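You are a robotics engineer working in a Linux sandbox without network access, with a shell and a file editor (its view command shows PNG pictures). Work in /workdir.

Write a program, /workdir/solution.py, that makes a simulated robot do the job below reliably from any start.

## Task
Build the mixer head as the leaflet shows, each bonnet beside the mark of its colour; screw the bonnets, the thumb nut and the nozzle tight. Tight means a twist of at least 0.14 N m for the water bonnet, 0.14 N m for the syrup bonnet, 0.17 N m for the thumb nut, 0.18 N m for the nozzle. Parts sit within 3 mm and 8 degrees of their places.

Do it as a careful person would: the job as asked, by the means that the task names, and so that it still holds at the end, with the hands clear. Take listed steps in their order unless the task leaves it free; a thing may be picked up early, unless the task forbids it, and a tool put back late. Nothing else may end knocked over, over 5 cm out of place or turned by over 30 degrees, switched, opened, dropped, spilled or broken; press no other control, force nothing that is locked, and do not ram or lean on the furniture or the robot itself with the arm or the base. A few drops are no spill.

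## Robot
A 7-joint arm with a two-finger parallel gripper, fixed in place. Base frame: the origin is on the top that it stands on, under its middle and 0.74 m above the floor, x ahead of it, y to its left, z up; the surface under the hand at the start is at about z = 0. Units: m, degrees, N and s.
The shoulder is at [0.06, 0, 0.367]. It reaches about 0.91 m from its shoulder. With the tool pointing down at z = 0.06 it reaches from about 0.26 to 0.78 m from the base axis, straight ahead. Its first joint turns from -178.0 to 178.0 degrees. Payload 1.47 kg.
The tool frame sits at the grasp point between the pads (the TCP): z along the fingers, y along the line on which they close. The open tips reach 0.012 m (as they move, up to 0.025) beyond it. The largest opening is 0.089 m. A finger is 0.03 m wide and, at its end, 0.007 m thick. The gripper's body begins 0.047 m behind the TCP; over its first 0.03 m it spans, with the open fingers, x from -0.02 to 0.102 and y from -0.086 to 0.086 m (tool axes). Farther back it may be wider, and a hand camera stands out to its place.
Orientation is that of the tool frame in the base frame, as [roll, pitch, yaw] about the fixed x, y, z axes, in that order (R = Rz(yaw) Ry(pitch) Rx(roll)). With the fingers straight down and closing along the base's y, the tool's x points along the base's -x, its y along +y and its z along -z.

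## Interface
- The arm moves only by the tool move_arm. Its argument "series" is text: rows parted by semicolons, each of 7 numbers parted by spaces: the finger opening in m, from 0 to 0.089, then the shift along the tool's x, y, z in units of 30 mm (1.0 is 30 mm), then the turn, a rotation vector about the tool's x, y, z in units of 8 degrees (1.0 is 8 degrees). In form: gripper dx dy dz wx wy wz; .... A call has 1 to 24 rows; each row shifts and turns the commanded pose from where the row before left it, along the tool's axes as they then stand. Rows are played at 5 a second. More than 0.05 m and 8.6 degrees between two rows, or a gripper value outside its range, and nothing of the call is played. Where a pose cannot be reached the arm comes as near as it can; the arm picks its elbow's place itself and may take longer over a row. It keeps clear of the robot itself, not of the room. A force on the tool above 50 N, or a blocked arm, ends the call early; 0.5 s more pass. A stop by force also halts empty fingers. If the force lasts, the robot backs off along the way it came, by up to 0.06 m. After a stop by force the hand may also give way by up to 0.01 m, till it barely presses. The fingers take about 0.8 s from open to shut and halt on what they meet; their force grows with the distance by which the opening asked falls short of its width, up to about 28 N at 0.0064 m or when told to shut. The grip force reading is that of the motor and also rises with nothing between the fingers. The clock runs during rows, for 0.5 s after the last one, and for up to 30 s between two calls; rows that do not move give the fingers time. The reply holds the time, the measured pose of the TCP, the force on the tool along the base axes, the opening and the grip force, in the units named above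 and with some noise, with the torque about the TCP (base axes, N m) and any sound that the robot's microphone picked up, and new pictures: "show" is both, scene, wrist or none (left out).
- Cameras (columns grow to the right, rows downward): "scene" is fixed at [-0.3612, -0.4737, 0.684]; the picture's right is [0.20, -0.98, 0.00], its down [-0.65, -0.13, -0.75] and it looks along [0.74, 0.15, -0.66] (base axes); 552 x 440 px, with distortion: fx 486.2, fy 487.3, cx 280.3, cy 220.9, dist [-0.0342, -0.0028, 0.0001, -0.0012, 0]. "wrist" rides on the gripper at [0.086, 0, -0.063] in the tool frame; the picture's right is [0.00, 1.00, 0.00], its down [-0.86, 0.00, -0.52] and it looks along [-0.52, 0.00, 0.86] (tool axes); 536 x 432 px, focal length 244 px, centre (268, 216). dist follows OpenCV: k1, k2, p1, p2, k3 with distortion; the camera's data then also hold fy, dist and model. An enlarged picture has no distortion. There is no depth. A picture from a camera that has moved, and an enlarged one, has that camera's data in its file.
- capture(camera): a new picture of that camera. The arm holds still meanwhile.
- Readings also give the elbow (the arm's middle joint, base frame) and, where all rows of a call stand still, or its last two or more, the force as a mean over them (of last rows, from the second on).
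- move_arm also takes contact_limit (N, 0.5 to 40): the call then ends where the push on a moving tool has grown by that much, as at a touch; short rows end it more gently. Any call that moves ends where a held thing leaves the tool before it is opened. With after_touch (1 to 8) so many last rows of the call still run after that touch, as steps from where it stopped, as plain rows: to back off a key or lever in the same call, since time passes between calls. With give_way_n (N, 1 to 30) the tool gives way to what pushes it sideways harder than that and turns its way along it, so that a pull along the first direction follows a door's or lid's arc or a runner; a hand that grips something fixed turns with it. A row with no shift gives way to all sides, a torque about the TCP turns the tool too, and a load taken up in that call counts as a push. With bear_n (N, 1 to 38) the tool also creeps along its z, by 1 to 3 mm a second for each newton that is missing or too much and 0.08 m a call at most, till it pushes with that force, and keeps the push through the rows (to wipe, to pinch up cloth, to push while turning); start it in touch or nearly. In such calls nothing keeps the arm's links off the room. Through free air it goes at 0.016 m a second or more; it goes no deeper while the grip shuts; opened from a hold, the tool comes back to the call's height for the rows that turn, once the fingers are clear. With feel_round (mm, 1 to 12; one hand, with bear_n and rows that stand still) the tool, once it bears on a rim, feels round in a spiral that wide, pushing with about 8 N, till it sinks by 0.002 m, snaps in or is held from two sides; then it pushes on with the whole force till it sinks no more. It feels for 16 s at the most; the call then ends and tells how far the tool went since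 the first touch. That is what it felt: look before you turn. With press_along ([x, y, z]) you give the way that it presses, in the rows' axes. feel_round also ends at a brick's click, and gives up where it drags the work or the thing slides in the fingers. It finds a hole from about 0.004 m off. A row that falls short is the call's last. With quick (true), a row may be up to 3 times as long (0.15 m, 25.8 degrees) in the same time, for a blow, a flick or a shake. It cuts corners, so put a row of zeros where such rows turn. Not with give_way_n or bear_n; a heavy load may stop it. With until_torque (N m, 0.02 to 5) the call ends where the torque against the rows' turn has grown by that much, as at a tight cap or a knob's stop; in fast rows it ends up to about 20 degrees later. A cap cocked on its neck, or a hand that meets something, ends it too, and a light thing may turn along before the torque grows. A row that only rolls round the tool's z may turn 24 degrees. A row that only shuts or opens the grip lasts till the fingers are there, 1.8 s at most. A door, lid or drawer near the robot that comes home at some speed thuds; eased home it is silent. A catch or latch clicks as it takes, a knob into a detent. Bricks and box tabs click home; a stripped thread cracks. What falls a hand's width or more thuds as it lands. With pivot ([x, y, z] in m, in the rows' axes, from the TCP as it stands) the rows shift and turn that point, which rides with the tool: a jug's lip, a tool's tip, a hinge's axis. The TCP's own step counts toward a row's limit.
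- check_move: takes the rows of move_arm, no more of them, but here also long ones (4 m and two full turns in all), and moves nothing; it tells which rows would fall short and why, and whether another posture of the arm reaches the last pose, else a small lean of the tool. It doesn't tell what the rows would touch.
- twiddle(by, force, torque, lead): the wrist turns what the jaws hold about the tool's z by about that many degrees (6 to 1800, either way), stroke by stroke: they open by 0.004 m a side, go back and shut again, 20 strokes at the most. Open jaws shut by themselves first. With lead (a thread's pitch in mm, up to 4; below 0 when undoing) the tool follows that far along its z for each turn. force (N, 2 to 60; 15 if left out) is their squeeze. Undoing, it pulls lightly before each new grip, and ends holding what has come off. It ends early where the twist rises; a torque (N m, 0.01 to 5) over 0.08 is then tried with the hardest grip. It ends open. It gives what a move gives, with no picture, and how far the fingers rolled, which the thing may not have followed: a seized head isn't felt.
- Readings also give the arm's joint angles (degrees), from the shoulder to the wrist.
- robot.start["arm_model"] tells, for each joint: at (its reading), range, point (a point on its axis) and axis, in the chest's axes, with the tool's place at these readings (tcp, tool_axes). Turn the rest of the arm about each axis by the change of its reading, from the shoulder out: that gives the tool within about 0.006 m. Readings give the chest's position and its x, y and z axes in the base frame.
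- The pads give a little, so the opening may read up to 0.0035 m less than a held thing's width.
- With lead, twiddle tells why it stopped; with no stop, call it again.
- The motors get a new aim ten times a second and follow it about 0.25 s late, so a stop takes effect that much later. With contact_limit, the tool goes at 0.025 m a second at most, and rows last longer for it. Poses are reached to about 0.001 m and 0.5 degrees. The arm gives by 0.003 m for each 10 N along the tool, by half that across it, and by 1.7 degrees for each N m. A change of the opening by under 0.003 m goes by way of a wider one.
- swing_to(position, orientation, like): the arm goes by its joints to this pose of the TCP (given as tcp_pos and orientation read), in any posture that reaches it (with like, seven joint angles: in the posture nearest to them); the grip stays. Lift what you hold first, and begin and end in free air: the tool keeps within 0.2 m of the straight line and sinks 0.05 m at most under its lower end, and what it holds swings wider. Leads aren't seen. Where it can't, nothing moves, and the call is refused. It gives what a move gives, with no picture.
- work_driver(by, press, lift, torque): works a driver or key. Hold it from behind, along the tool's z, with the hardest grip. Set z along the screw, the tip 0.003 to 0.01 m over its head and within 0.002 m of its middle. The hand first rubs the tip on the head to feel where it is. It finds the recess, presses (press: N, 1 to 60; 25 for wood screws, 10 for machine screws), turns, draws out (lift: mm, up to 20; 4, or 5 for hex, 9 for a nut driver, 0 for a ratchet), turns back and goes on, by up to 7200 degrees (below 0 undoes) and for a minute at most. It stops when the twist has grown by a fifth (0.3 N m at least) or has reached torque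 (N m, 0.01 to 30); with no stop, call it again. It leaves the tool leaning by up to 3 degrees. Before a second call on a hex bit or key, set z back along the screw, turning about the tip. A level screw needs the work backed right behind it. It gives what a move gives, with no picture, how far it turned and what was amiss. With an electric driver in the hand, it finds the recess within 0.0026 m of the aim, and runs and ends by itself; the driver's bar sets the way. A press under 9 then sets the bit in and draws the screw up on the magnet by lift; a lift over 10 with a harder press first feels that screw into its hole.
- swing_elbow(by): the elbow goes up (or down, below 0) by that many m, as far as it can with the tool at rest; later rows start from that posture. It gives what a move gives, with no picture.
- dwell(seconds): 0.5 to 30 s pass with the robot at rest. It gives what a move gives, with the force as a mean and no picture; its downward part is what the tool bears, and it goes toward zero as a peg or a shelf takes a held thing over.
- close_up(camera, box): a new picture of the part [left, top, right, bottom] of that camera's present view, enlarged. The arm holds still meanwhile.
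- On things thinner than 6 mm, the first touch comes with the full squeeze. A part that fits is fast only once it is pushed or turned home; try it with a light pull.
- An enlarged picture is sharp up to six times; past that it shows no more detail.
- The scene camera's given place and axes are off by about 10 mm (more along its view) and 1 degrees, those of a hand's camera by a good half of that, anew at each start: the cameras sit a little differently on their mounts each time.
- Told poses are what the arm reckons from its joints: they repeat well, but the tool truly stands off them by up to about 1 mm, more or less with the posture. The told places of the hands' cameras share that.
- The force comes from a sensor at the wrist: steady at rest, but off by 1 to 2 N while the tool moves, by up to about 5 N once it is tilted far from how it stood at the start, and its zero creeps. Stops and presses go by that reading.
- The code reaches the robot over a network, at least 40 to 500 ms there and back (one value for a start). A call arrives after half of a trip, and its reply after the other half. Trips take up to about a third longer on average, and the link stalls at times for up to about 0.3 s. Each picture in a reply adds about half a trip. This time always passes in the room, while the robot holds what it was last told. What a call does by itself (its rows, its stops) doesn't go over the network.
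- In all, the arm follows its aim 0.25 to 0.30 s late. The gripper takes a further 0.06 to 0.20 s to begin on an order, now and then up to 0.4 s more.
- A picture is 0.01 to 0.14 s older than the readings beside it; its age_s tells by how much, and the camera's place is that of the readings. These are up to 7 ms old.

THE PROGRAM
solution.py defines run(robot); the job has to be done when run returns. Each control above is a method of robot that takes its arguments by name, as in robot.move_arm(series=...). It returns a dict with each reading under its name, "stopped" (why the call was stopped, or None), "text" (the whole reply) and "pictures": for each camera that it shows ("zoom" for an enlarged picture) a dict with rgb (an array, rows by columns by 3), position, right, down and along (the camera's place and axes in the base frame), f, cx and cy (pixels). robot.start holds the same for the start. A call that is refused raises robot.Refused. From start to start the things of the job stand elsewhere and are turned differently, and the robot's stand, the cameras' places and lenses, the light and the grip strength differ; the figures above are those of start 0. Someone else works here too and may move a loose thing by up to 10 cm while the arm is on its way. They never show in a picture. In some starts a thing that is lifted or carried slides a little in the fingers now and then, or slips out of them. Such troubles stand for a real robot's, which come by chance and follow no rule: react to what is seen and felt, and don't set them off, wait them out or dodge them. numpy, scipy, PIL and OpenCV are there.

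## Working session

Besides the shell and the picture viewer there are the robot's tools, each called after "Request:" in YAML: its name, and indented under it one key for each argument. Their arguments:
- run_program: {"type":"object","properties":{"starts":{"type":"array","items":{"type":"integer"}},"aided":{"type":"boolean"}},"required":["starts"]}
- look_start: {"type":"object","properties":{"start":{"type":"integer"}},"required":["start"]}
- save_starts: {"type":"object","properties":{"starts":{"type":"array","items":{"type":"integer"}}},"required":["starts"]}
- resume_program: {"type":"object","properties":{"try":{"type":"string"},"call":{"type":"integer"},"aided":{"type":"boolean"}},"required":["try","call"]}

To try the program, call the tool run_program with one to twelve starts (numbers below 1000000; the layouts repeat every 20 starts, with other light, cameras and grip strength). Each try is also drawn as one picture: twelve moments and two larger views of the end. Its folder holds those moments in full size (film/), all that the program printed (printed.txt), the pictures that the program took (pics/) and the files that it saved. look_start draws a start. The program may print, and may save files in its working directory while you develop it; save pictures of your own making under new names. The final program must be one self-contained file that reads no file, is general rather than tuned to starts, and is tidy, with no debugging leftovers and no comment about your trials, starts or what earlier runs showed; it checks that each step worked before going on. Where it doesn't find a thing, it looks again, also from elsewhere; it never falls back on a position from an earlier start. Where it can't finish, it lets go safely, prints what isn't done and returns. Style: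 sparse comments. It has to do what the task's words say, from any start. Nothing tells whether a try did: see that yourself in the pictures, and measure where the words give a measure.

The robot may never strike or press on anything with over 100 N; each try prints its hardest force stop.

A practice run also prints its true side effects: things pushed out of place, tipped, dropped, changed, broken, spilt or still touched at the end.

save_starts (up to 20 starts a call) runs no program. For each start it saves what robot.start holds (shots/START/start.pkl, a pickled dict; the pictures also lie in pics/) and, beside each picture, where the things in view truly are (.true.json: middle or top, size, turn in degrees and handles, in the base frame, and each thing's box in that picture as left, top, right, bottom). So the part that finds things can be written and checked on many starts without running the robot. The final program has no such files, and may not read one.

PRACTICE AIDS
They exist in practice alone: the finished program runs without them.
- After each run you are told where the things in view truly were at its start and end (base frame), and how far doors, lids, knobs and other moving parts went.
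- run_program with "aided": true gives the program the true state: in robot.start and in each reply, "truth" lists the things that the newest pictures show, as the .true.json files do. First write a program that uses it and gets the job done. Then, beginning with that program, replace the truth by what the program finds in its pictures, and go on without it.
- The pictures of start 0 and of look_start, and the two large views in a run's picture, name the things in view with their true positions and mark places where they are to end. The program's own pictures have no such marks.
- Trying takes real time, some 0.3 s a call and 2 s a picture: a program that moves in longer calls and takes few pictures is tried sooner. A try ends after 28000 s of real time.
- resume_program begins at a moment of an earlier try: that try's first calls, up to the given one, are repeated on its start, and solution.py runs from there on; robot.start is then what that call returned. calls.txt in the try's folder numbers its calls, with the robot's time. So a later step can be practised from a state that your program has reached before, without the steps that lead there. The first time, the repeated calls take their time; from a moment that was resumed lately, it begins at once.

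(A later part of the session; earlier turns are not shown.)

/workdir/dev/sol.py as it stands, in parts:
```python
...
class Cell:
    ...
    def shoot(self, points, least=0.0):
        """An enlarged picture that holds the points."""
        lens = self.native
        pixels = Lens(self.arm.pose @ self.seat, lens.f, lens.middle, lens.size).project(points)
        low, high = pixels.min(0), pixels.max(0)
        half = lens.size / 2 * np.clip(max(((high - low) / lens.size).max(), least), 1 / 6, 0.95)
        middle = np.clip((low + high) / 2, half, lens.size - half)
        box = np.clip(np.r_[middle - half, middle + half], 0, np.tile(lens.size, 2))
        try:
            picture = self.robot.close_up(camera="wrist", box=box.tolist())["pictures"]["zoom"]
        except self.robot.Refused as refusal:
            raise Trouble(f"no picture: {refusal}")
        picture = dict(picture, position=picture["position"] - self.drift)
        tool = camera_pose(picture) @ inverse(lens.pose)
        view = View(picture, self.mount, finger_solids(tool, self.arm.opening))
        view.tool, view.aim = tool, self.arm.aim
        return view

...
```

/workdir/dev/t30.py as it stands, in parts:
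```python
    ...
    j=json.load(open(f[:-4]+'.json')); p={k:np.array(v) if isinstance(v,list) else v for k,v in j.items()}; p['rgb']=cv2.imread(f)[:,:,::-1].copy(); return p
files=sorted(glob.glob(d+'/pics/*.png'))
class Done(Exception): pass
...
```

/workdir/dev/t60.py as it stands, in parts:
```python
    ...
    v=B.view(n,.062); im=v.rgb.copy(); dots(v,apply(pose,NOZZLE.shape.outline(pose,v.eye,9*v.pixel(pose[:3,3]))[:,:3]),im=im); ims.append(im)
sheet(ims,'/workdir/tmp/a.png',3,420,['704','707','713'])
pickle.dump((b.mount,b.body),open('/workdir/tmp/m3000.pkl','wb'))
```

Request:
run_program:
  starts: [4000,4001,4002,4003,4004,4005,4006,4007,4008,4009]
  aided: false

```text
start 4000: the program ran to its end; ended at 1170 s after 656 calls; force stops 0; side effects: none; picture: runs/032_start4000/film.png
truly, at the start (base frame, m): ceramic sleeve middle [0.3, -0.399, 0.017], turned -120.0 degrees; flow piston middle [-0.015, -0.267, 0.022], turned 167.0 degrees; spring middle [0.269, -0.343, 0.01], turned 169.0 degrees; solenoid coil middle [0.694, -0.17, 0.027], turned 19.0 degrees; ceramic sleeve middle [0.177, -0.418, 0.017], turned 133.0 degrees; flow piston middle [-0.032, -0.227, 0.022], turned -83.0 degrees; spring middle [0.358, -0.061, 0.01], turned 5.0 degrees; solenoid coil middle [0.578, -0.415, 0.015], turned -34.0 degrees; coil yoke middle [0.683, -0.234, 0.022], turned 19.0 degrees; nozzle seal middle [0.574, -0.263, 0.023], turned 19.0 degrees; diffuser middle [0.743, -0.409, 0.021], turned 28.0 degrees; water bonnet middle [0.148, -0.338, 0.041], turned -102.0 degrees; syrup bonnet middle [0.275, -0.213, 0.017], turned -146.0 degrees; thumb nut middle [0.63, -0.418, 0.008], turned -43.0 degrees; nozzle middle [0.334, -0.156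, 0.035], turned -62.0 degrees; nozzle parts board middle [0.623, -0.189, 0.01], turned 19.0 degrees
truly, at the end (base frame, m): solenoid coil middle [0.377, -0.215, 0.055], turned 5.0 degrees; solenoid coil middle [0.424, -0.215, 0.055], turned -51.0 degrees; coil yoke middle [0.401, -0.215, 0.072], turned -180.0 degrees; nozzle seal middle [0.4, -0.279, 0.043], turned 11.0 degrees; diffuser middle [0.4, -0.279, 0.061], turned 21.0 degrees; water bonnet middle [0.334, -0.275, 0.069], turned -63.0 degrees; syrup bonnet middle [0.466, -0.275, 0.069], turned -12.0 degrees; thumb nut middle [0.4, -0.215, 0.082], turned -95.0 degrees; nozzle middle [0.4, -0.279, 0.08], turned -55.0 degrees; nozzle parts board middle [0.623, -0.189, 0.01], turned 19.0 degrees; regulator parts board middle [0.13, -0.275, 0.006], turned 0.0 degrees; mixer head leaflet middle [0.385, 0.101, 0.133], turned 3.0 degrees
At the coil: the coil is not where it was
The mixer head is built and tight.

start 4001: the program ran to its end; ended at 1217 s after 634 calls; force stops 0; side effects: none; picture: runs/032_start4001/film.png
truly, at the start (base frame, m): ceramic sleeve middle [0.288, -0.238, 0.017], turned 168.0 degrees; flow piston middle [0.181, 0.102, 0.022], turned 11.0 degrees; spring middle [0.341, 0.308, 0.01], turned -101.0 degrees; solenoid coil middle [0.622, 0.098, 0.015], turned 142.0 degrees; ceramic sleeve middle [0.34, -0.18, 0.017], turned 104.0 degrees; flow piston middle [0.17, -0.155, 0.022], turned 158.0 degrees; spring middle [0.296, 0.196, 0.01], turned 159.0 degrees; solenoid coil middle [0.636, 0.455, 0.027], turned 47.0 degrees; coil yoke middle [0.698, 0.438, 0.022], turned 47.0 degrees; nozzle seal middle [0.615, 0.361, 0.023], turned 47.0 degrees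; diffuser middle [0.7, 0.184, 0.021], turned 164.0 degrees; water bonnet middle [0.322, -0.088, 0.041], turned -30.0 degrees; syrup bonnet middle [0.344, 0.043, 0.029], turned 138.0 degrees; thumb nut middle [0.63, 0.544, 0.02], turned 137.0 degrees; nozzle middle [0.523, 0.101, 0.035], turned -174.0 degrees; regulator parts board middle [0.286, -0.032, 0.006], turned 45.0 degrees
truly, at the end (base frame, m): solenoid coil middle [0.418, 0.185, 0.055], turned 169.0 degrees; solenoid coil middle [0.452, 0.218, 0.055], turned 74.0 degrees; coil yoke middle [0.435, 0.201, 0.072], turned 45.0 degrees; nozzle seal middle [0.48, 0.157, 0.043], turned 50.0 degrees; diffuser middle [0.481, 0.156, 0.061], turned 164.0 degrees; water bonnet middle [0.431, 0.112, 0.069], turned 9.0 degrees; syrup bonnet middle [0.524, 0.206, 0.069], turned 148.0 degrees; thumb nut middle [0.435, 0.202, 0.082], turned -115.0 degrees; nozzle middle [0.48, 0.156, 0.08], turned -128.0 degrees; regulator parts board middle [0.286, -0.032, 0.006], turned 45.0 degrees; mixer head leaflet middle [0.231, 0.445, 0.133], turned 51.0 degrees; nozzle parts board middle [0.622, 0.448, 0.01], turned 47.0 degrees
The mixer head is built and tight.

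start 4002: the program ran to its end; ended at 1397 s after 670 calls; force stops 0; side effects: none; picture: runs/032_start4002/film.png
truly, at the start (base frame, m): ceramic sleeve middle [0.129, -0.638, 0.017], turned -120.0 degrees; flow piston middle [0.415, -0.432, 0.022], turned -162.0 degrees; spring middle [0.195, -0.258, 0.01], turned 92.0 degrees; solenoid coil middle [0.415, -0.174, 0.015], turned 25.0 degrees; ceramic sleeve middle [0.416, -0.585, 0.017], turned -141.0 degrees; flow piston middle [0.411, -0.657, 0.022], turned 118.0 degrees; spring middle [0.371, -0.449, 0.01], turned -5.0 degrees; solenoid coil middle [0.131, -0.278, 0.015], turned -147.0 degrees; coil yoke middle [0.326, -0.067, 0.022], turned 94.0 degrees; nozzle seal middle [0.327, -0.181, 0.023], turned 94.0 degrees; diffuser middle [0.157, -0.39, 0.021], turned -66.0 degrees; water bonnet middle [0.13, -0.705, 0.029], turned -84.0 degrees; syrup bonnet middle [0.156, -0.548, 0.017], turned 42.0 degrees; thumb nut middle [0.217, 0.044, 0.008], turned -139.0 degrees; nozzle middle [0.42, -0.042, 0.035], turned -7.0 degrees; nozzle parts board middle [0.268, -0.117, 0.01], turned 94.0 degrees
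truly, at the end (base frame, m): solenoid coil middle [0.215, -0.376, 0.055], turned -22.0 degrees; solenoid coil middle [0.215, -0.425, 0.055], turned -131.0 degrees; coil yoke middle [0.215, -0.401, 0.072], turned 90.0 degrees; nozzle seal middle [0.279, -0.4, 0.043], turned 59.0 degrees; diffuser middle [0.279, -0.4, 0.061], turned -75.0 degrees; water bonnet middle [0.275, -0.466, 0.069], turned -23.0 degrees; syrup bonnet middle [0.275, -0.334, 0.069], turned 118.0 degrees; thumb nut middle [0.215, -0.4, 0.082], turned 95.0 degrees; nozzle middle [0.279, -0.4, 0.08], turned -68.0 degrees; regulator parts board middle [0.275, -0.67, 0.006], turned 90.0 degrees; mixer head leaflet middle [-0.056, -0.51, 0.133], turned 75.0 degrees; nozzle parts board middle [0.268, -0.117, 0.01], turned 94.0 degrees
At the sleeve: the fingers did not close on the sleeve as they should
The mixer head is built and tight.

start 4003: the program ran to its end; ended at 1153 s after 659 calls; force stops 0; side effects: none; picture: runs/032_start4003/film.png
truly, at the start (base frame, m): ceramic sleeve middle [0.422, -0.31, 0.017], turned 59.0 degrees; flow piston middle [0.323, -0.446, 0.022], turned 50.0 degrees; spring middle [0.085, -0.573, 0.01], turned -125.0 degrees; solenoid coil middle [0.424, -0.204, 0.015], turned -145.0 degrees; ceramic sleeve middle [0.213, -0.42, 0.017], turned -32.0 degrees; flow piston middle [0.369, -0.226, 0.022], turned 101.0 degrees; spring middle [0.085, -0.325, 0.01], turned -151.0 degrees; solenoid coil middle [0.12, -0.181, 0.015], turned -116.0 degrees; coil yoke middle [0.321, 0.054, 0.022], turned 90.0 degrees; nozzle seal middle [0.314, -0.059, 0.023], turned 90.0 degrees; diffuser middle [0.204, 0.008, 0.025], turned 90.0 degrees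; water bonnet middle [0.195, -0.729, 0.029], turned 22.0 degrees; syrup bonnet middle [0.131, -0.57, 0.029], turned -97.0 degrees; thumb nut middle [0.414, 0.029, 0.008], turned -113.0 degrees; nozzle middle [0.344, -0.318, 0.038], turned -103.0 degrees; nozzle parts board middle [0.259, 0.008, 0.01], turned 90.0 degrees
truly, at the end (base frame, m): solenoid coil middle [0.215, -0.277, 0.055], turned 163.0 degrees; solenoid coil middle [0.215, -0.325, 0.055], turned -107.0 degrees; coil yoke middle [0.215, -0.301, 0.072], turned -90.0 degrees; nozzle seal middle [0.279, -0.301, 0.043], turned 38.0 degrees; diffuser middle [0.279, -0.301, 0.061], turned 28.0 degrees; water bonnet middle [0.275, -0.366, 0.069], turned -69.0 degrees; syrup bonnet middle [0.275, -0.234, 0.069], turned -49.0 degrees; thumb nut middle [0.215, -0.3, 0.082], turned 136.0 degrees; nozzle middle [0.279, -0.3, 0.08], turned -176.0 degrees; mixer head leaflet middle [-0.081, -0.363, 0.133], turned 90.0 degrees; regulator parts board middle [0.279, -0.61, 0.006], turned 91.0 degrees; nozzle parts board middle [0.259, 0.008, 0.01], turned 90.0 degrees
At the thumb nut: the fingers did not close on the thumb nut as they should
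The mixer head is built and tight.

start 4004: the program ran to its end; ended at 1391 s after 654 calls; force stops 0; side effects: none; picture: runs/032_start4004/film.png
truly, at the start (base frame, m): ceramic sleeve middle [0.324, -0.225, 0.017], turned -2.0 degrees; flow piston middle [0.366, -0.263, 0.022], turned 140.0 degrees; spring middle [0.339, -0.297, 0.007], turned 141.0 degrees; solenoid coil middle [0.58, -0.646, 0.027], turned -39.0 degrees; ceramic sleeve middle [-0.031, -0.197, 0.017], turned -43.0 degrees; flow piston middle [0.279, -0.161, 0.022], turned -139.0 degrees; spring middle [0.379, -0.524, 0.01], turned -74.0 degrees; solenoid coil middle [0.534, -0.608, 0.027], turned -39.0 degrees; coil yoke middle [0.521, -0.671, 0.022], turned -39.0 degrees; nozzle seal middle [0.438, -0.594, 0.023], turned -39.0 degrees; diffuser middle [0.297, -0.554, 0.021], turned 17.0 degrees; water bonnet middle [0.212, -0.215, 0.041], turned -79.0 degrees; syrup bonnet middle [0.143, -0.334, 0.041], turned -146.0 degrees; thumb nut middle [0.45, -0.361, 0.008], turned -24.0 degrees; nozzle middle [0.254, -0.479, 0.035], turned 103.0 degrees; regulator parts board middle [0.121, -0.236, 0.006], turned -41.0 degrees
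truly, at the end (base frame, m): solenoid coil middle [0.359, -0.382, 0.055], turned -45.0 degrees; solenoid coil middle [0.325, -0.347, 0.055], turned -9.0 degrees; coil yoke middle [0.343, -0.364, 0.072], turned -44.0 degrees; nozzle seal middle [0.298, -0.41, 0.043], turned -33.0 degrees; diffuser middle [0.297, -0.409, 0.061], turned 27.0 degrees; water bonnet middle [0.254, -0.36, 0.069], turned -88.0 degrees; syrup bonnet middle [0.347, -0.453, 0.069], turned -121.0 degrees; thumb nut middle [0.343, -0.364, 0.082], turned -57.0 degrees; nozzle middle [0.298, -0.409, 0.08], turned 118.0 degrees; mixer head leaflet middle [0.595, -0.252, 0.133], turned -35.0 degrees; regulator parts board middle [0.121, -0.236, 0.006], turned -41.0 degrees; nozzle parts board middle [0.525, -0.595, 0.01], turned -39.0 degrees
At the piston: the arm was stopped: the held thing left the tool; the commanded pose is now the measured one
The mixer head is built and tight.

start 4005: the program ran to its end; ended at 1729 s after 846 calls; force stops 0; side effects: none; picture: runs/032_start4005/film.png
truly, at the start (base frame, m): ceramic sleeve middle [0.409, -0.551, 0.017], turned 111.0 degrees; flow piston middle [0.42, -0.498, 0.022], turned -114.0 degrees; spring middle [0.201, -0.42, 0.01], turned 174.0 degrees; solenoid coil middle [0.464, -0.123, 0.015], turned 161.0 degrees; ceramic sleeve middle [0.214, -0.483, 0.009], turned -89.0 degrees; flow piston middle [0.291, -0.544, 0.007], turned -159.0 degrees; spring middle [0.199, -0.731, 0.01], turned 170.0 degrees; solenoid coil middle [0.292, -0.121, 0.027], turned 64.0 degrees; coil yoke middle [0.357, -0.119, 0.022], turned 64.0 degrees; nozzle seal middle [0.301, -0.218, 0.023], turned 64.0 degrees; diffuser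 middle [0.462, -0.261, 0.021], turned 134.0 degrees; water bonnet middle [0.186, -0.619, 0.029], turned -175.0 degrees; syrup bonnet middle [0.254, -0.593, 0.041], turned -41.0 degrees; thumb nut middle [0.26, -0.039, 0.02], turned 154.0 degrees; nozzle middle [0.477, -0.393, 0.035], turned 140.0 degrees; nozzle parts board middle [0.281, -0.132, 0.01], turned 64.0 degrees
truly, at the end (base frame, m): solenoid coil middle [0.264, -0.377, 0.055], turned 125.0 degrees; solenoid coil middle [0.264, -0.425, 0.055], turned 37.0 degrees; coil yoke middle [0.263, -0.4, 0.072], turned -90.0 degrees; nozzle seal middle [0.327, -0.4, 0.043], turned 51.0 degrees; diffuser middle [0.327, -0.4, 0.061], turned 110.0 degrees; water bonnet middle [0.323, -0.466, 0.069], turned -149.0 degrees; syrup bonnet middle [0.323, -0.334, 0.069], turned -12.0 degrees; thumb nut middle [0.263, -0.4, 0.082], turned 61.0 degrees; nozzle middle [0.327, -0.4, 0.08], turned 121.0 degrees; mixer head leaflet middle [-0.016, -0.487, 0.133], turned 101.0 degrees; nozzle parts board middle [0.281, -0.132, 0.01], turned 64.0 degrees; regulator parts board middle [0.335, -0.688, 0.006], turned 90.0 degrees
At the piston: the hand met something on its way to the piston
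At the piston: the hand met something on its way to the piston
At the piston: the hand met something on its way to the piston
The mixer head is built and tight.

start 4006: the program ran to its end; ended at 1570 s after 758 calls; force stops 0; side effects: none; picture: runs/032_start4006/film.png
truly, at the start (base frame, m): ceramic sleeve middle [0.362, 0.133, 0.017], turned 138.0 degrees; flow piston middle [0.244, 0.189, 0.022], turned 27.0 degrees; spring middle [0.62, 0.181, 0.01], turned -135.0 degrees; solenoid coil middle [0.884, 0.075, 0.027], turned 8.0 degrees; ceramic sleeve middle [0.448, 0.241, 0.017], turned -62.0 degrees; flow piston middle [0.204, -0.118, 0.022], turned 100.0 degrees; spring middle [0.565, -0.075, 0.01], turned -126.0 degrees; solenoid coil middle [0.482, -0.087, 0.015], turned -55.0 degrees; coil yoke middle [0.862, 0.014, 0.022], turned 8.0 degrees; nozzle seal middle [0.749, 0.005, 0.023], turned 8.0 degrees; diffuser middle [0.513, 0.173, 0.021], turned -7.0 degrees; water bonnet middle [0.362, -0.065, 0.029], turned 167.0 degrees; syrup bonnet middle [0.353, 0.085, 0.023], turned -136.0 degrees; thumb nut middle [0.547, -0.045, 0.012], turned -26.0 degrees; nozzle middle [0.734, 0.109, 0.047], turned 98.0 degrees; regulator parts board middle [0.23, 0.025, 0.006], turned 0.0 degrees
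truly, at the end (base frame, m): solenoid coil middle [0.524, 0.085, 0.055], turned -13.0 degrees; solenoid coil middle [0.476, 0.086, 0.055], turned -31.0 degrees; coil yoke middle [0.5, 0.086, 0.072], turned 0.0 degrees; nozzle seal middle [0.5, 0.022, 0.043], turned 87.0 degrees; diffuser middle [0.5, 0.022, 0.061], turned -34.0 degrees; water bonnet middle [0.434, 0.025, 0.069], turned -179.0 degrees; syrup bonnet middle [0.566, 0.025, 0.069], turned -17.0 degrees; thumb nut middle [0.5, 0.085, 0.082], turned 159.0 degrees; nozzle middle [0.5, 0.021, 0.08], turned 80.0 degrees; mixer head leaflet middle [0.413, 0.372, 0.133], turned 1.0 degrees; regulator parts board middle [0.23, 0.025, 0.006], turned 0.0 degrees; nozzle parts board middle [0.809, 0.069, 0.01], turned 8.0 degrees
At the syrup bonnet: the syrup bonnet would not go in
At the syrup bonnet: the syrup bonnet would not go in
At the syrup bonnet: the syrup bonnet would not go in
At the nozzle: the nozzle would not go in
The mixer head is built and tight.

start 4007: the program ran to its end; ended at 1346 s after 766 calls; force stops 0; side effects: none; picture: runs/032_start4007/film.png
truly, at the start (base frame, m): ceramic sleeve middle [0.101, -0.196, 0.017], turned 110.0 degrees; flow piston middle [0.527, -0.353, 0.022], turned 109.0 degrees; spring middle [0.445, -0.376, 0.01], turned -127.0 degrees; solenoid coil middle [0.868, -0.213, 0.027], turned -5.0 degrees; ceramic sleeve middle [0.444, -0.089, 0.017], turned -133.0 degrees; flow piston middle [0.306, -0.366, 0.022], turned 10.0 degrees; spring middle [0.184, -0.336, 0.01], turned -158.0 degrees; solenoid coil middle [0.537, -0.107, 0.015], turned 112.0 degrees; coil yoke middle [0.833, -0.267, 0.022], turned -5.0 degrees;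 nozzle seal middle [0.721, -0.251, 0.023], turned -5.0 degrees; diffuser middle [0.607, -0.343, 0.021], turned 103.0 degrees; water bonnet middle [0.162, -0.071, 0.017], turned 56.0 degrees; syrup bonnet middle [0.29, -0.147, 0.041], turned -55.0 degrees; thumb nut middle [0.873, -0.148, 0.02], turned 85.0 degrees; nozzle middle [0.452, -0.293, 0.038], turned 114.0 degrees; mixer head leaflet middle [0.683, 0.088, 0.133], turned -15.0 degrees
truly, at the end (base frame, m): solenoid coil middle [0.574, -0.164, 0.055], turned 7.0 degrees; solenoid coil middle [0.526, -0.164, 0.055], turned 145.0 degrees; coil yoke middle [0.55, -0.164, 0.072], turned 0.0 degrees; nozzle seal middle [0.55, -0.228, 0.043], turned 30.0 degrees; diffuser middle [0.55, -0.228, 0.061], turned 87.0 degrees; water bonnet middle [0.484, -0.225, 0.069], turned 33.0 degrees; syrup bonnet middle [0.616, -0.225, 0.069], turned -30.0 degrees; thumb nut middle [0.55, -0.165, 0.082], turned 50.0 degrees; nozzle middle [0.55, -0.229, 0.08], turned 161.0 degrees; nozzle parts board middle [0.793, -0.202, 0.01], turned -5.0 degrees; mixer head leaflet middle [0.683, 0.088, 0.133], turned -15.0 degrees; regulator parts board middle [0.294, -0.195, 0.006], turned 1.0 degrees
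At the seal: the arm was stopped: the held thing left the tool; the commanded pose is now the measured one
At the diffuser: the arm was stopped: the held thing left the tool; the commanded pose is now the measured one
The mixer head is built and tight.

start 4008: the program ran to its end; ended at 1338 s after 668 calls; force stops 0; side effects: none; picture: runs/032_start4008/film.png
truly, at the start (base frame, m): ceramic sleeve middle [0.631, -0.103, 0.017], turned -53.0 degrees; flow piston middle [0.571, -0.212, 0.022], turned -52.0 degrees; spring middle [0.612, -0.062, 0.01], turned 163.0 degrees; solenoid coil middle [0.217, 0.198, 0.027], turned 116.0 degrees; ceramic sleeve middle [0.548, 0.052, 0.017], turned 32.0 degrees; flow piston middle [0.539, -0.051, 0.022], turned 114.0 degrees; spring middle [0.546, -0.236, 0.01], turned -74.0 degrees; solenoid coil middle [0.243, 0.144, 0.027], turned 116.0 degrees; coil yoke middle [0.281, 0.195, 0.022], turned 116.0 degrees; nozzle seal middle [0.324, 0.09, 0.023], turned 116.0 degrees; diffuser middle [0.195, 0.104, 0.025], turned 116.0 degrees; water bonnet middle [0.662, -0.4, 0.041], turned -50.0 degrees; syrup bonnet middle [0.578, -0.404, 0.016], turned -42.0 degrees; thumb nut middle [0.158, 0.17, 0.02], turned -154.0 degrees; nozzle middle [0.308, -0.123, 0.035], turned 119.0 degrees; mixer head leaflet middle [0.338, -0.393, 0.133], turned 142.0 degrees
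truly, at the end (base frame, m): solenoid coil middle [0.418, -0.113, 0.055], turned 41.0 degrees; solenoid coil middle [0.452, -0.147, 0.055], turned 67.0 degrees; coil yoke middle [0.436, -0.131, 0.072], turned -45.0 degrees; nozzle seal middle [0.48, -0.085, 0.043], turned 77.0 degrees; diffuser middle [0.48, -0.086, 0.061], turned 63.0 degrees; water bonnet middle [0.524, -0.135, 0.069], turned -25.0 degrees; syrup bonnet middle [0.431, -0.042, 0.069], turned -130.0 degrees; thumb nut middle [0.435, -0.131, 0.082], turned 95.0 degrees; nozzle middle [0.48, -0.085, 0.08], turned 122.0 degrees; mixer head leaflet middle [0.338, -0.393, 0.133], turned 142.0 degrees; regulator parts board middle [0.7, -0.313, 0.006], turned 139.0 degrees; nozzle parts board middle [0.245, 0.128, 0.01], turned 116.0 degrees
The mixer head is built and tight.

start 4009: the program ran to its end; ended at 1187 s after 647 calls; force stops 0; side effects: none; picture: runs/032_start4009/film.png
truly, at the start (base frame, m): ceramic sleeve middle [0.037, -0.316, 0.017], turned -43.0 degrees; flow piston middle [0.149, -0.033, 0.022], turned 39.0 degrees; spring middle [0.536, -0.33, 0.01], turned -57.0 degrees; solenoid coil middle [0.834, -0.122, 0.027], turned 11.0 degrees; ceramic sleeve middle [0.46, -0.051, 0.017], turned -93.0 degrees; flow piston middle [0.417, -0.082, 0.022], turned -155.0 degrees; spring middle [0.286, -0.37, 0.01], turned 16.0 degrees; solenoid coil middle [0.504, -0.119, 0.015], turned 86.0 degrees; coil yoke middle [0.815, -0.183, 0.022], turned 11.0 degrees; nozzle seal middle [0.702, -0.197, 0.023], turned 11.0 degrees; diffuser middle [0.591, -0.268, 0.021], turned -127.0 degrees; water bonnet middle [0.318, -0.323, 0.017], turned 103.0 degrees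; syrup bonnet middle [0.311, -0.16, 0.017], turned 25.0 degrees; thumb nut middle [0.822, -0.058, 0.02], turned 101.0 degrees; nozzle middle [0.712, -0.38, 0.035], turned 51.0 degrees; regulator parts board middle [0.18, -0.225, 0.006], turned 0.0 degrees
truly, at the end (base frame, m): solenoid coil middle [0.475, -0.165, 0.055], turned 4.0 degrees; solenoid coil middle [0.427, -0.165, 0.055], turned -29.0 degrees; coil yoke middle [0.45, -0.165, 0.072], turned -179.0 degrees; nozzle seal middle [0.45, -0.228, 0.043], turned 23.0 degrees; diffuser middle [0.451, -0.229, 0.061], turned -123.0 degrees; water bonnet middle [0.384, -0.225, 0.069], turned -62.0 degrees; syrup bonnet middle [0.516, -0.225, 0.069], turned 130.0 degrees; thumb nut middle [0.45, -0.165, 0.082], turned 166.0 degrees; nozzle middle [0.45, -0.229, 0.08], turned -82.0 degrees; regulator parts board middle [0.18, -0.225, 0.006], turned 0.0 degrees; mixer head leaflet middle [0.479, 0.141, 0.133], turned -7.0 degrees; nozzle parts board middle [0.759, -0.131, 0.01], turned 11.0 degrees
At the diffuser: the diffuser is not where it was
The mixer head is built and tight.
```

```bash
cd /workdir; python3 - <<'E'
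import glob,os,cv2,numpy as np
d='runs/032_start4006/'
calls=[l.split() for l in open(d+'calls.txt')]
tw=[int(c[0]) for c in calls if c[3]=='twiddle']; print(tw)
pics=[int(c[0]) for c in calls if c[3] in('close_up','capture')]
files=sorted(glob.glob(d+'pics/*.png'),key=lambda f:int(os.path.basename(f).split('_')[0]))[2:]
gap=[i for i in range(1,len(tw)) if tw[i]-tw[i-1]>20][0]
sel=[(p,f) for p,f in zip(pics,files) if tw[gap-1]<p<tw[gap]]; print(len(sel))
ims=[]
for p,f in sel[-30:]:
    im=cv2.resize(cv2.imread(f),(250,201),interpolation=cv2.INTER_AREA); cv2.putText(im,str(p),(2,14),0,.5,(0,255,255),1); ims.append(im)
ims+=[np.zeros_like(ims[0])]*(-len(ims)%6)
cv2.imwrite('tmp/b.png',np.vstack([np.hstack(ims[i:i+6]) for i in range(0,len(ims),6)]))
ims=[]
for s in range(4000,4010):
    f=sorted(glob.glob(f'runs/032_start{s}/film/*.png'))[-1]
    im=cv2.imread(f); w=im.shape[1]; im=cv2.resize(im[:,int(.1*w):int(.9*w)],(300,300),interpolation=cv2.INTER_AREA); cv2.putText(im,str(s),(4,18),0,.6,(0,255,255),2); ims.append(im)
cv2.imwrite('tmp/a.png',np.vstack([np.hstack(ims[i:i+5]) for i in (0,5)]))
E
```

```text
[262, 266, 270, 274, 278, 421, 425, 429, 433, 437, 582, 586, 590, 594, 598, 602, 606, 610, 614, 618, 742, 746, 750, 754]
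25
```

View /workdir/tmp/b.png

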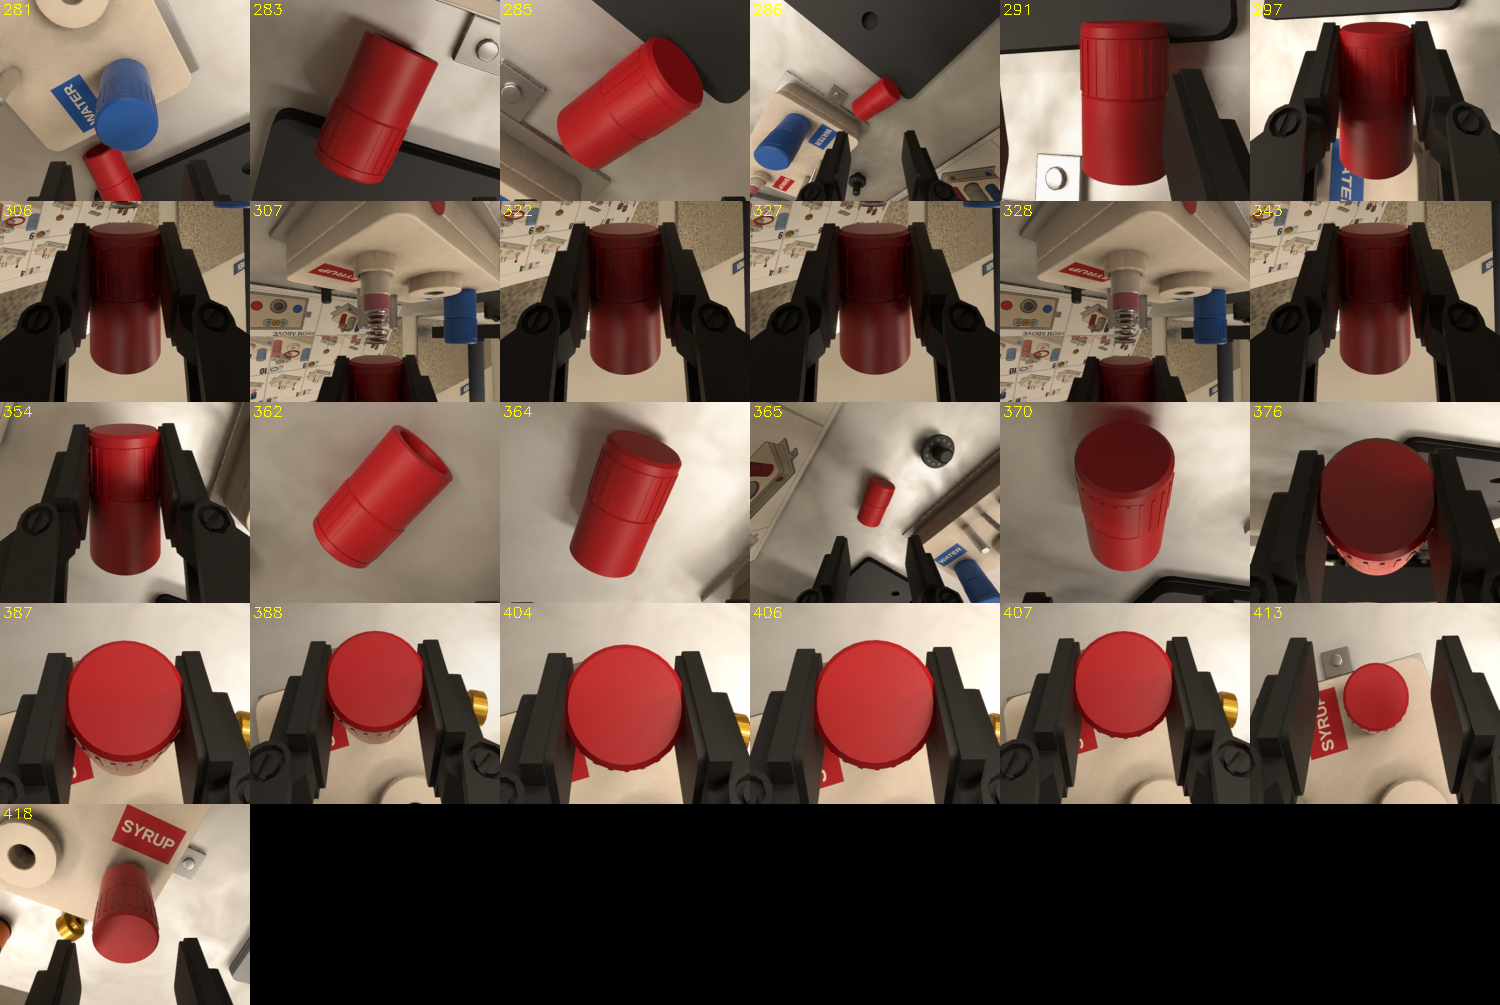

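View /workdir/tmp/a.png

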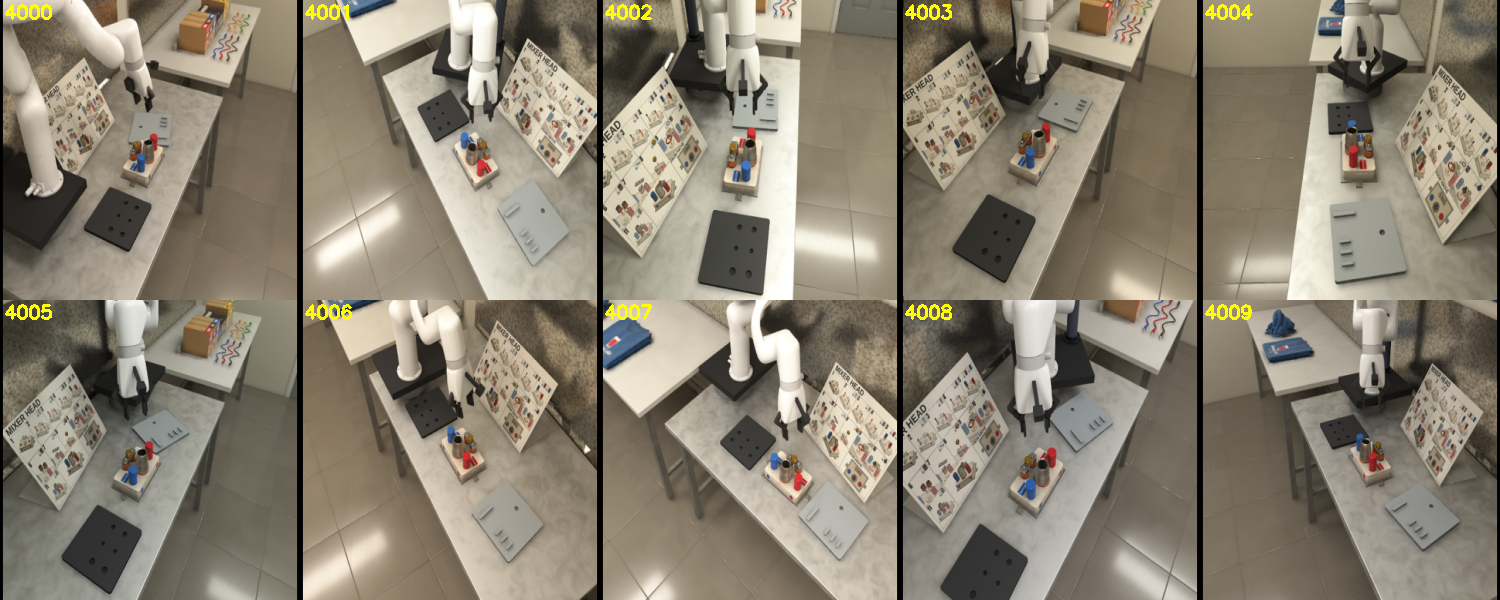

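```bash
cd /workdir; python3 - <<'E'
import glob,os,cv2,numpy as np
d='runs/030_start3009/'
calls=[l.split() for l in open(d+'calls.txt')]
tw=[int(c[0]) for c in calls if c[3]=='twiddle']
pics=[int(c[0]) for c in calls if c[3] in('close_up','capture')]
files=sorted(glob.glob(d+'pics/*.png'),key=lambda f:int(os.path.basename(f).split('_')[0]))[2:]
sel=[(p,f) for p,f in zip(pics,files) if p<tw[0]][-24:]
ims=[]
for p,f in sel:
    im=cv2.resize(cv2.imread(f),(200,161),interpolation=cv2.INTER_AREA); cv2.putText(im,os.path.basename(f)[:3],(2,14),0,.5,(0,255,255),1); ims.append(im)
cv2.imwrite('tmp/b.png',np.vstack([np.hstack(ims[i:i+8]) for i in range(0,len(ims),8)]))
d='runs/032_start4006/'
calls=[l.split() for l in open(d+'calls.txt')]
pics=[int(c[0]) for c in calls if c[3] in('close_up','capture')]
files=sorted(glob.glob(d+'pics/*.png'),key=lambda f:int(os.path.basename(f).split('_')[0]))[2:]
print([(p,os.path.basename(f)) for p,f in zip(pics,files) if 282<p<298])
E
grep -l "bonnet would not go in" runs/*/printed.txt; ls -d runs/*/ | wc -l
```

```text
[(283, '324_zoom.png'), (285, '326_zoom.png'), (286, '327_zoom.png'), (291, '332_zoom.png'), (297, '339_zoom.png')]
runs/030_start3009/printed.txt
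runs/032_start4006/printed.txt
184
```

View /workdir/tmp/b.png

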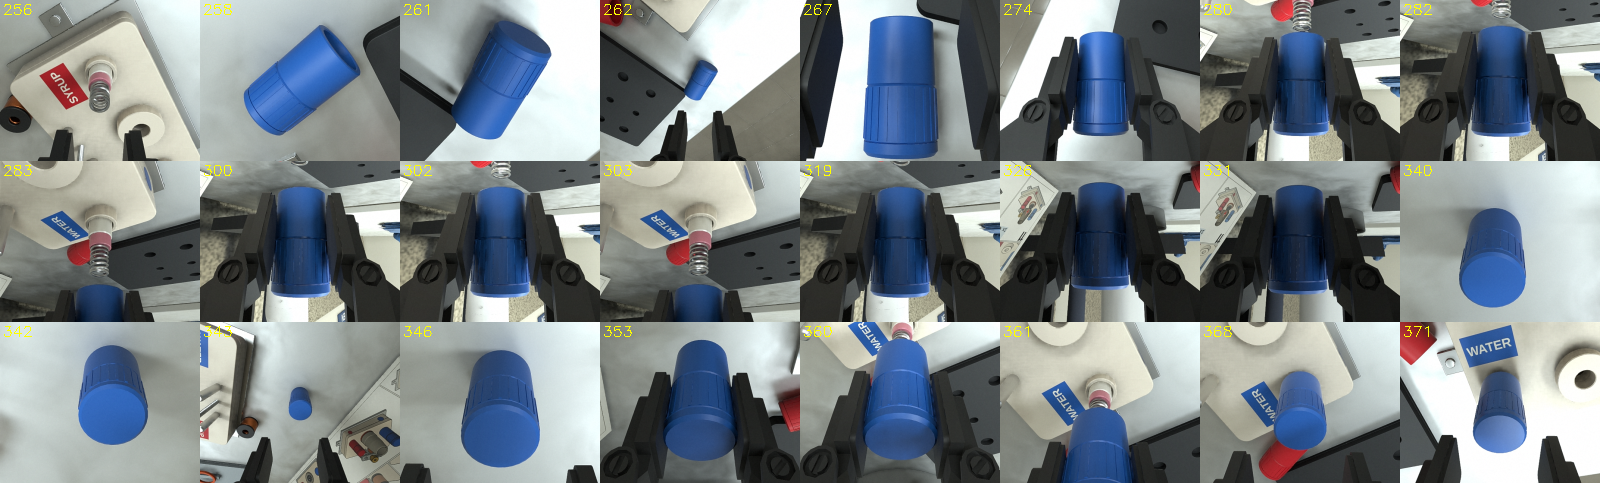

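```bash
cd /workdir; cmp solution.py tmp/final_032.py && echo same
```

```text
same
```

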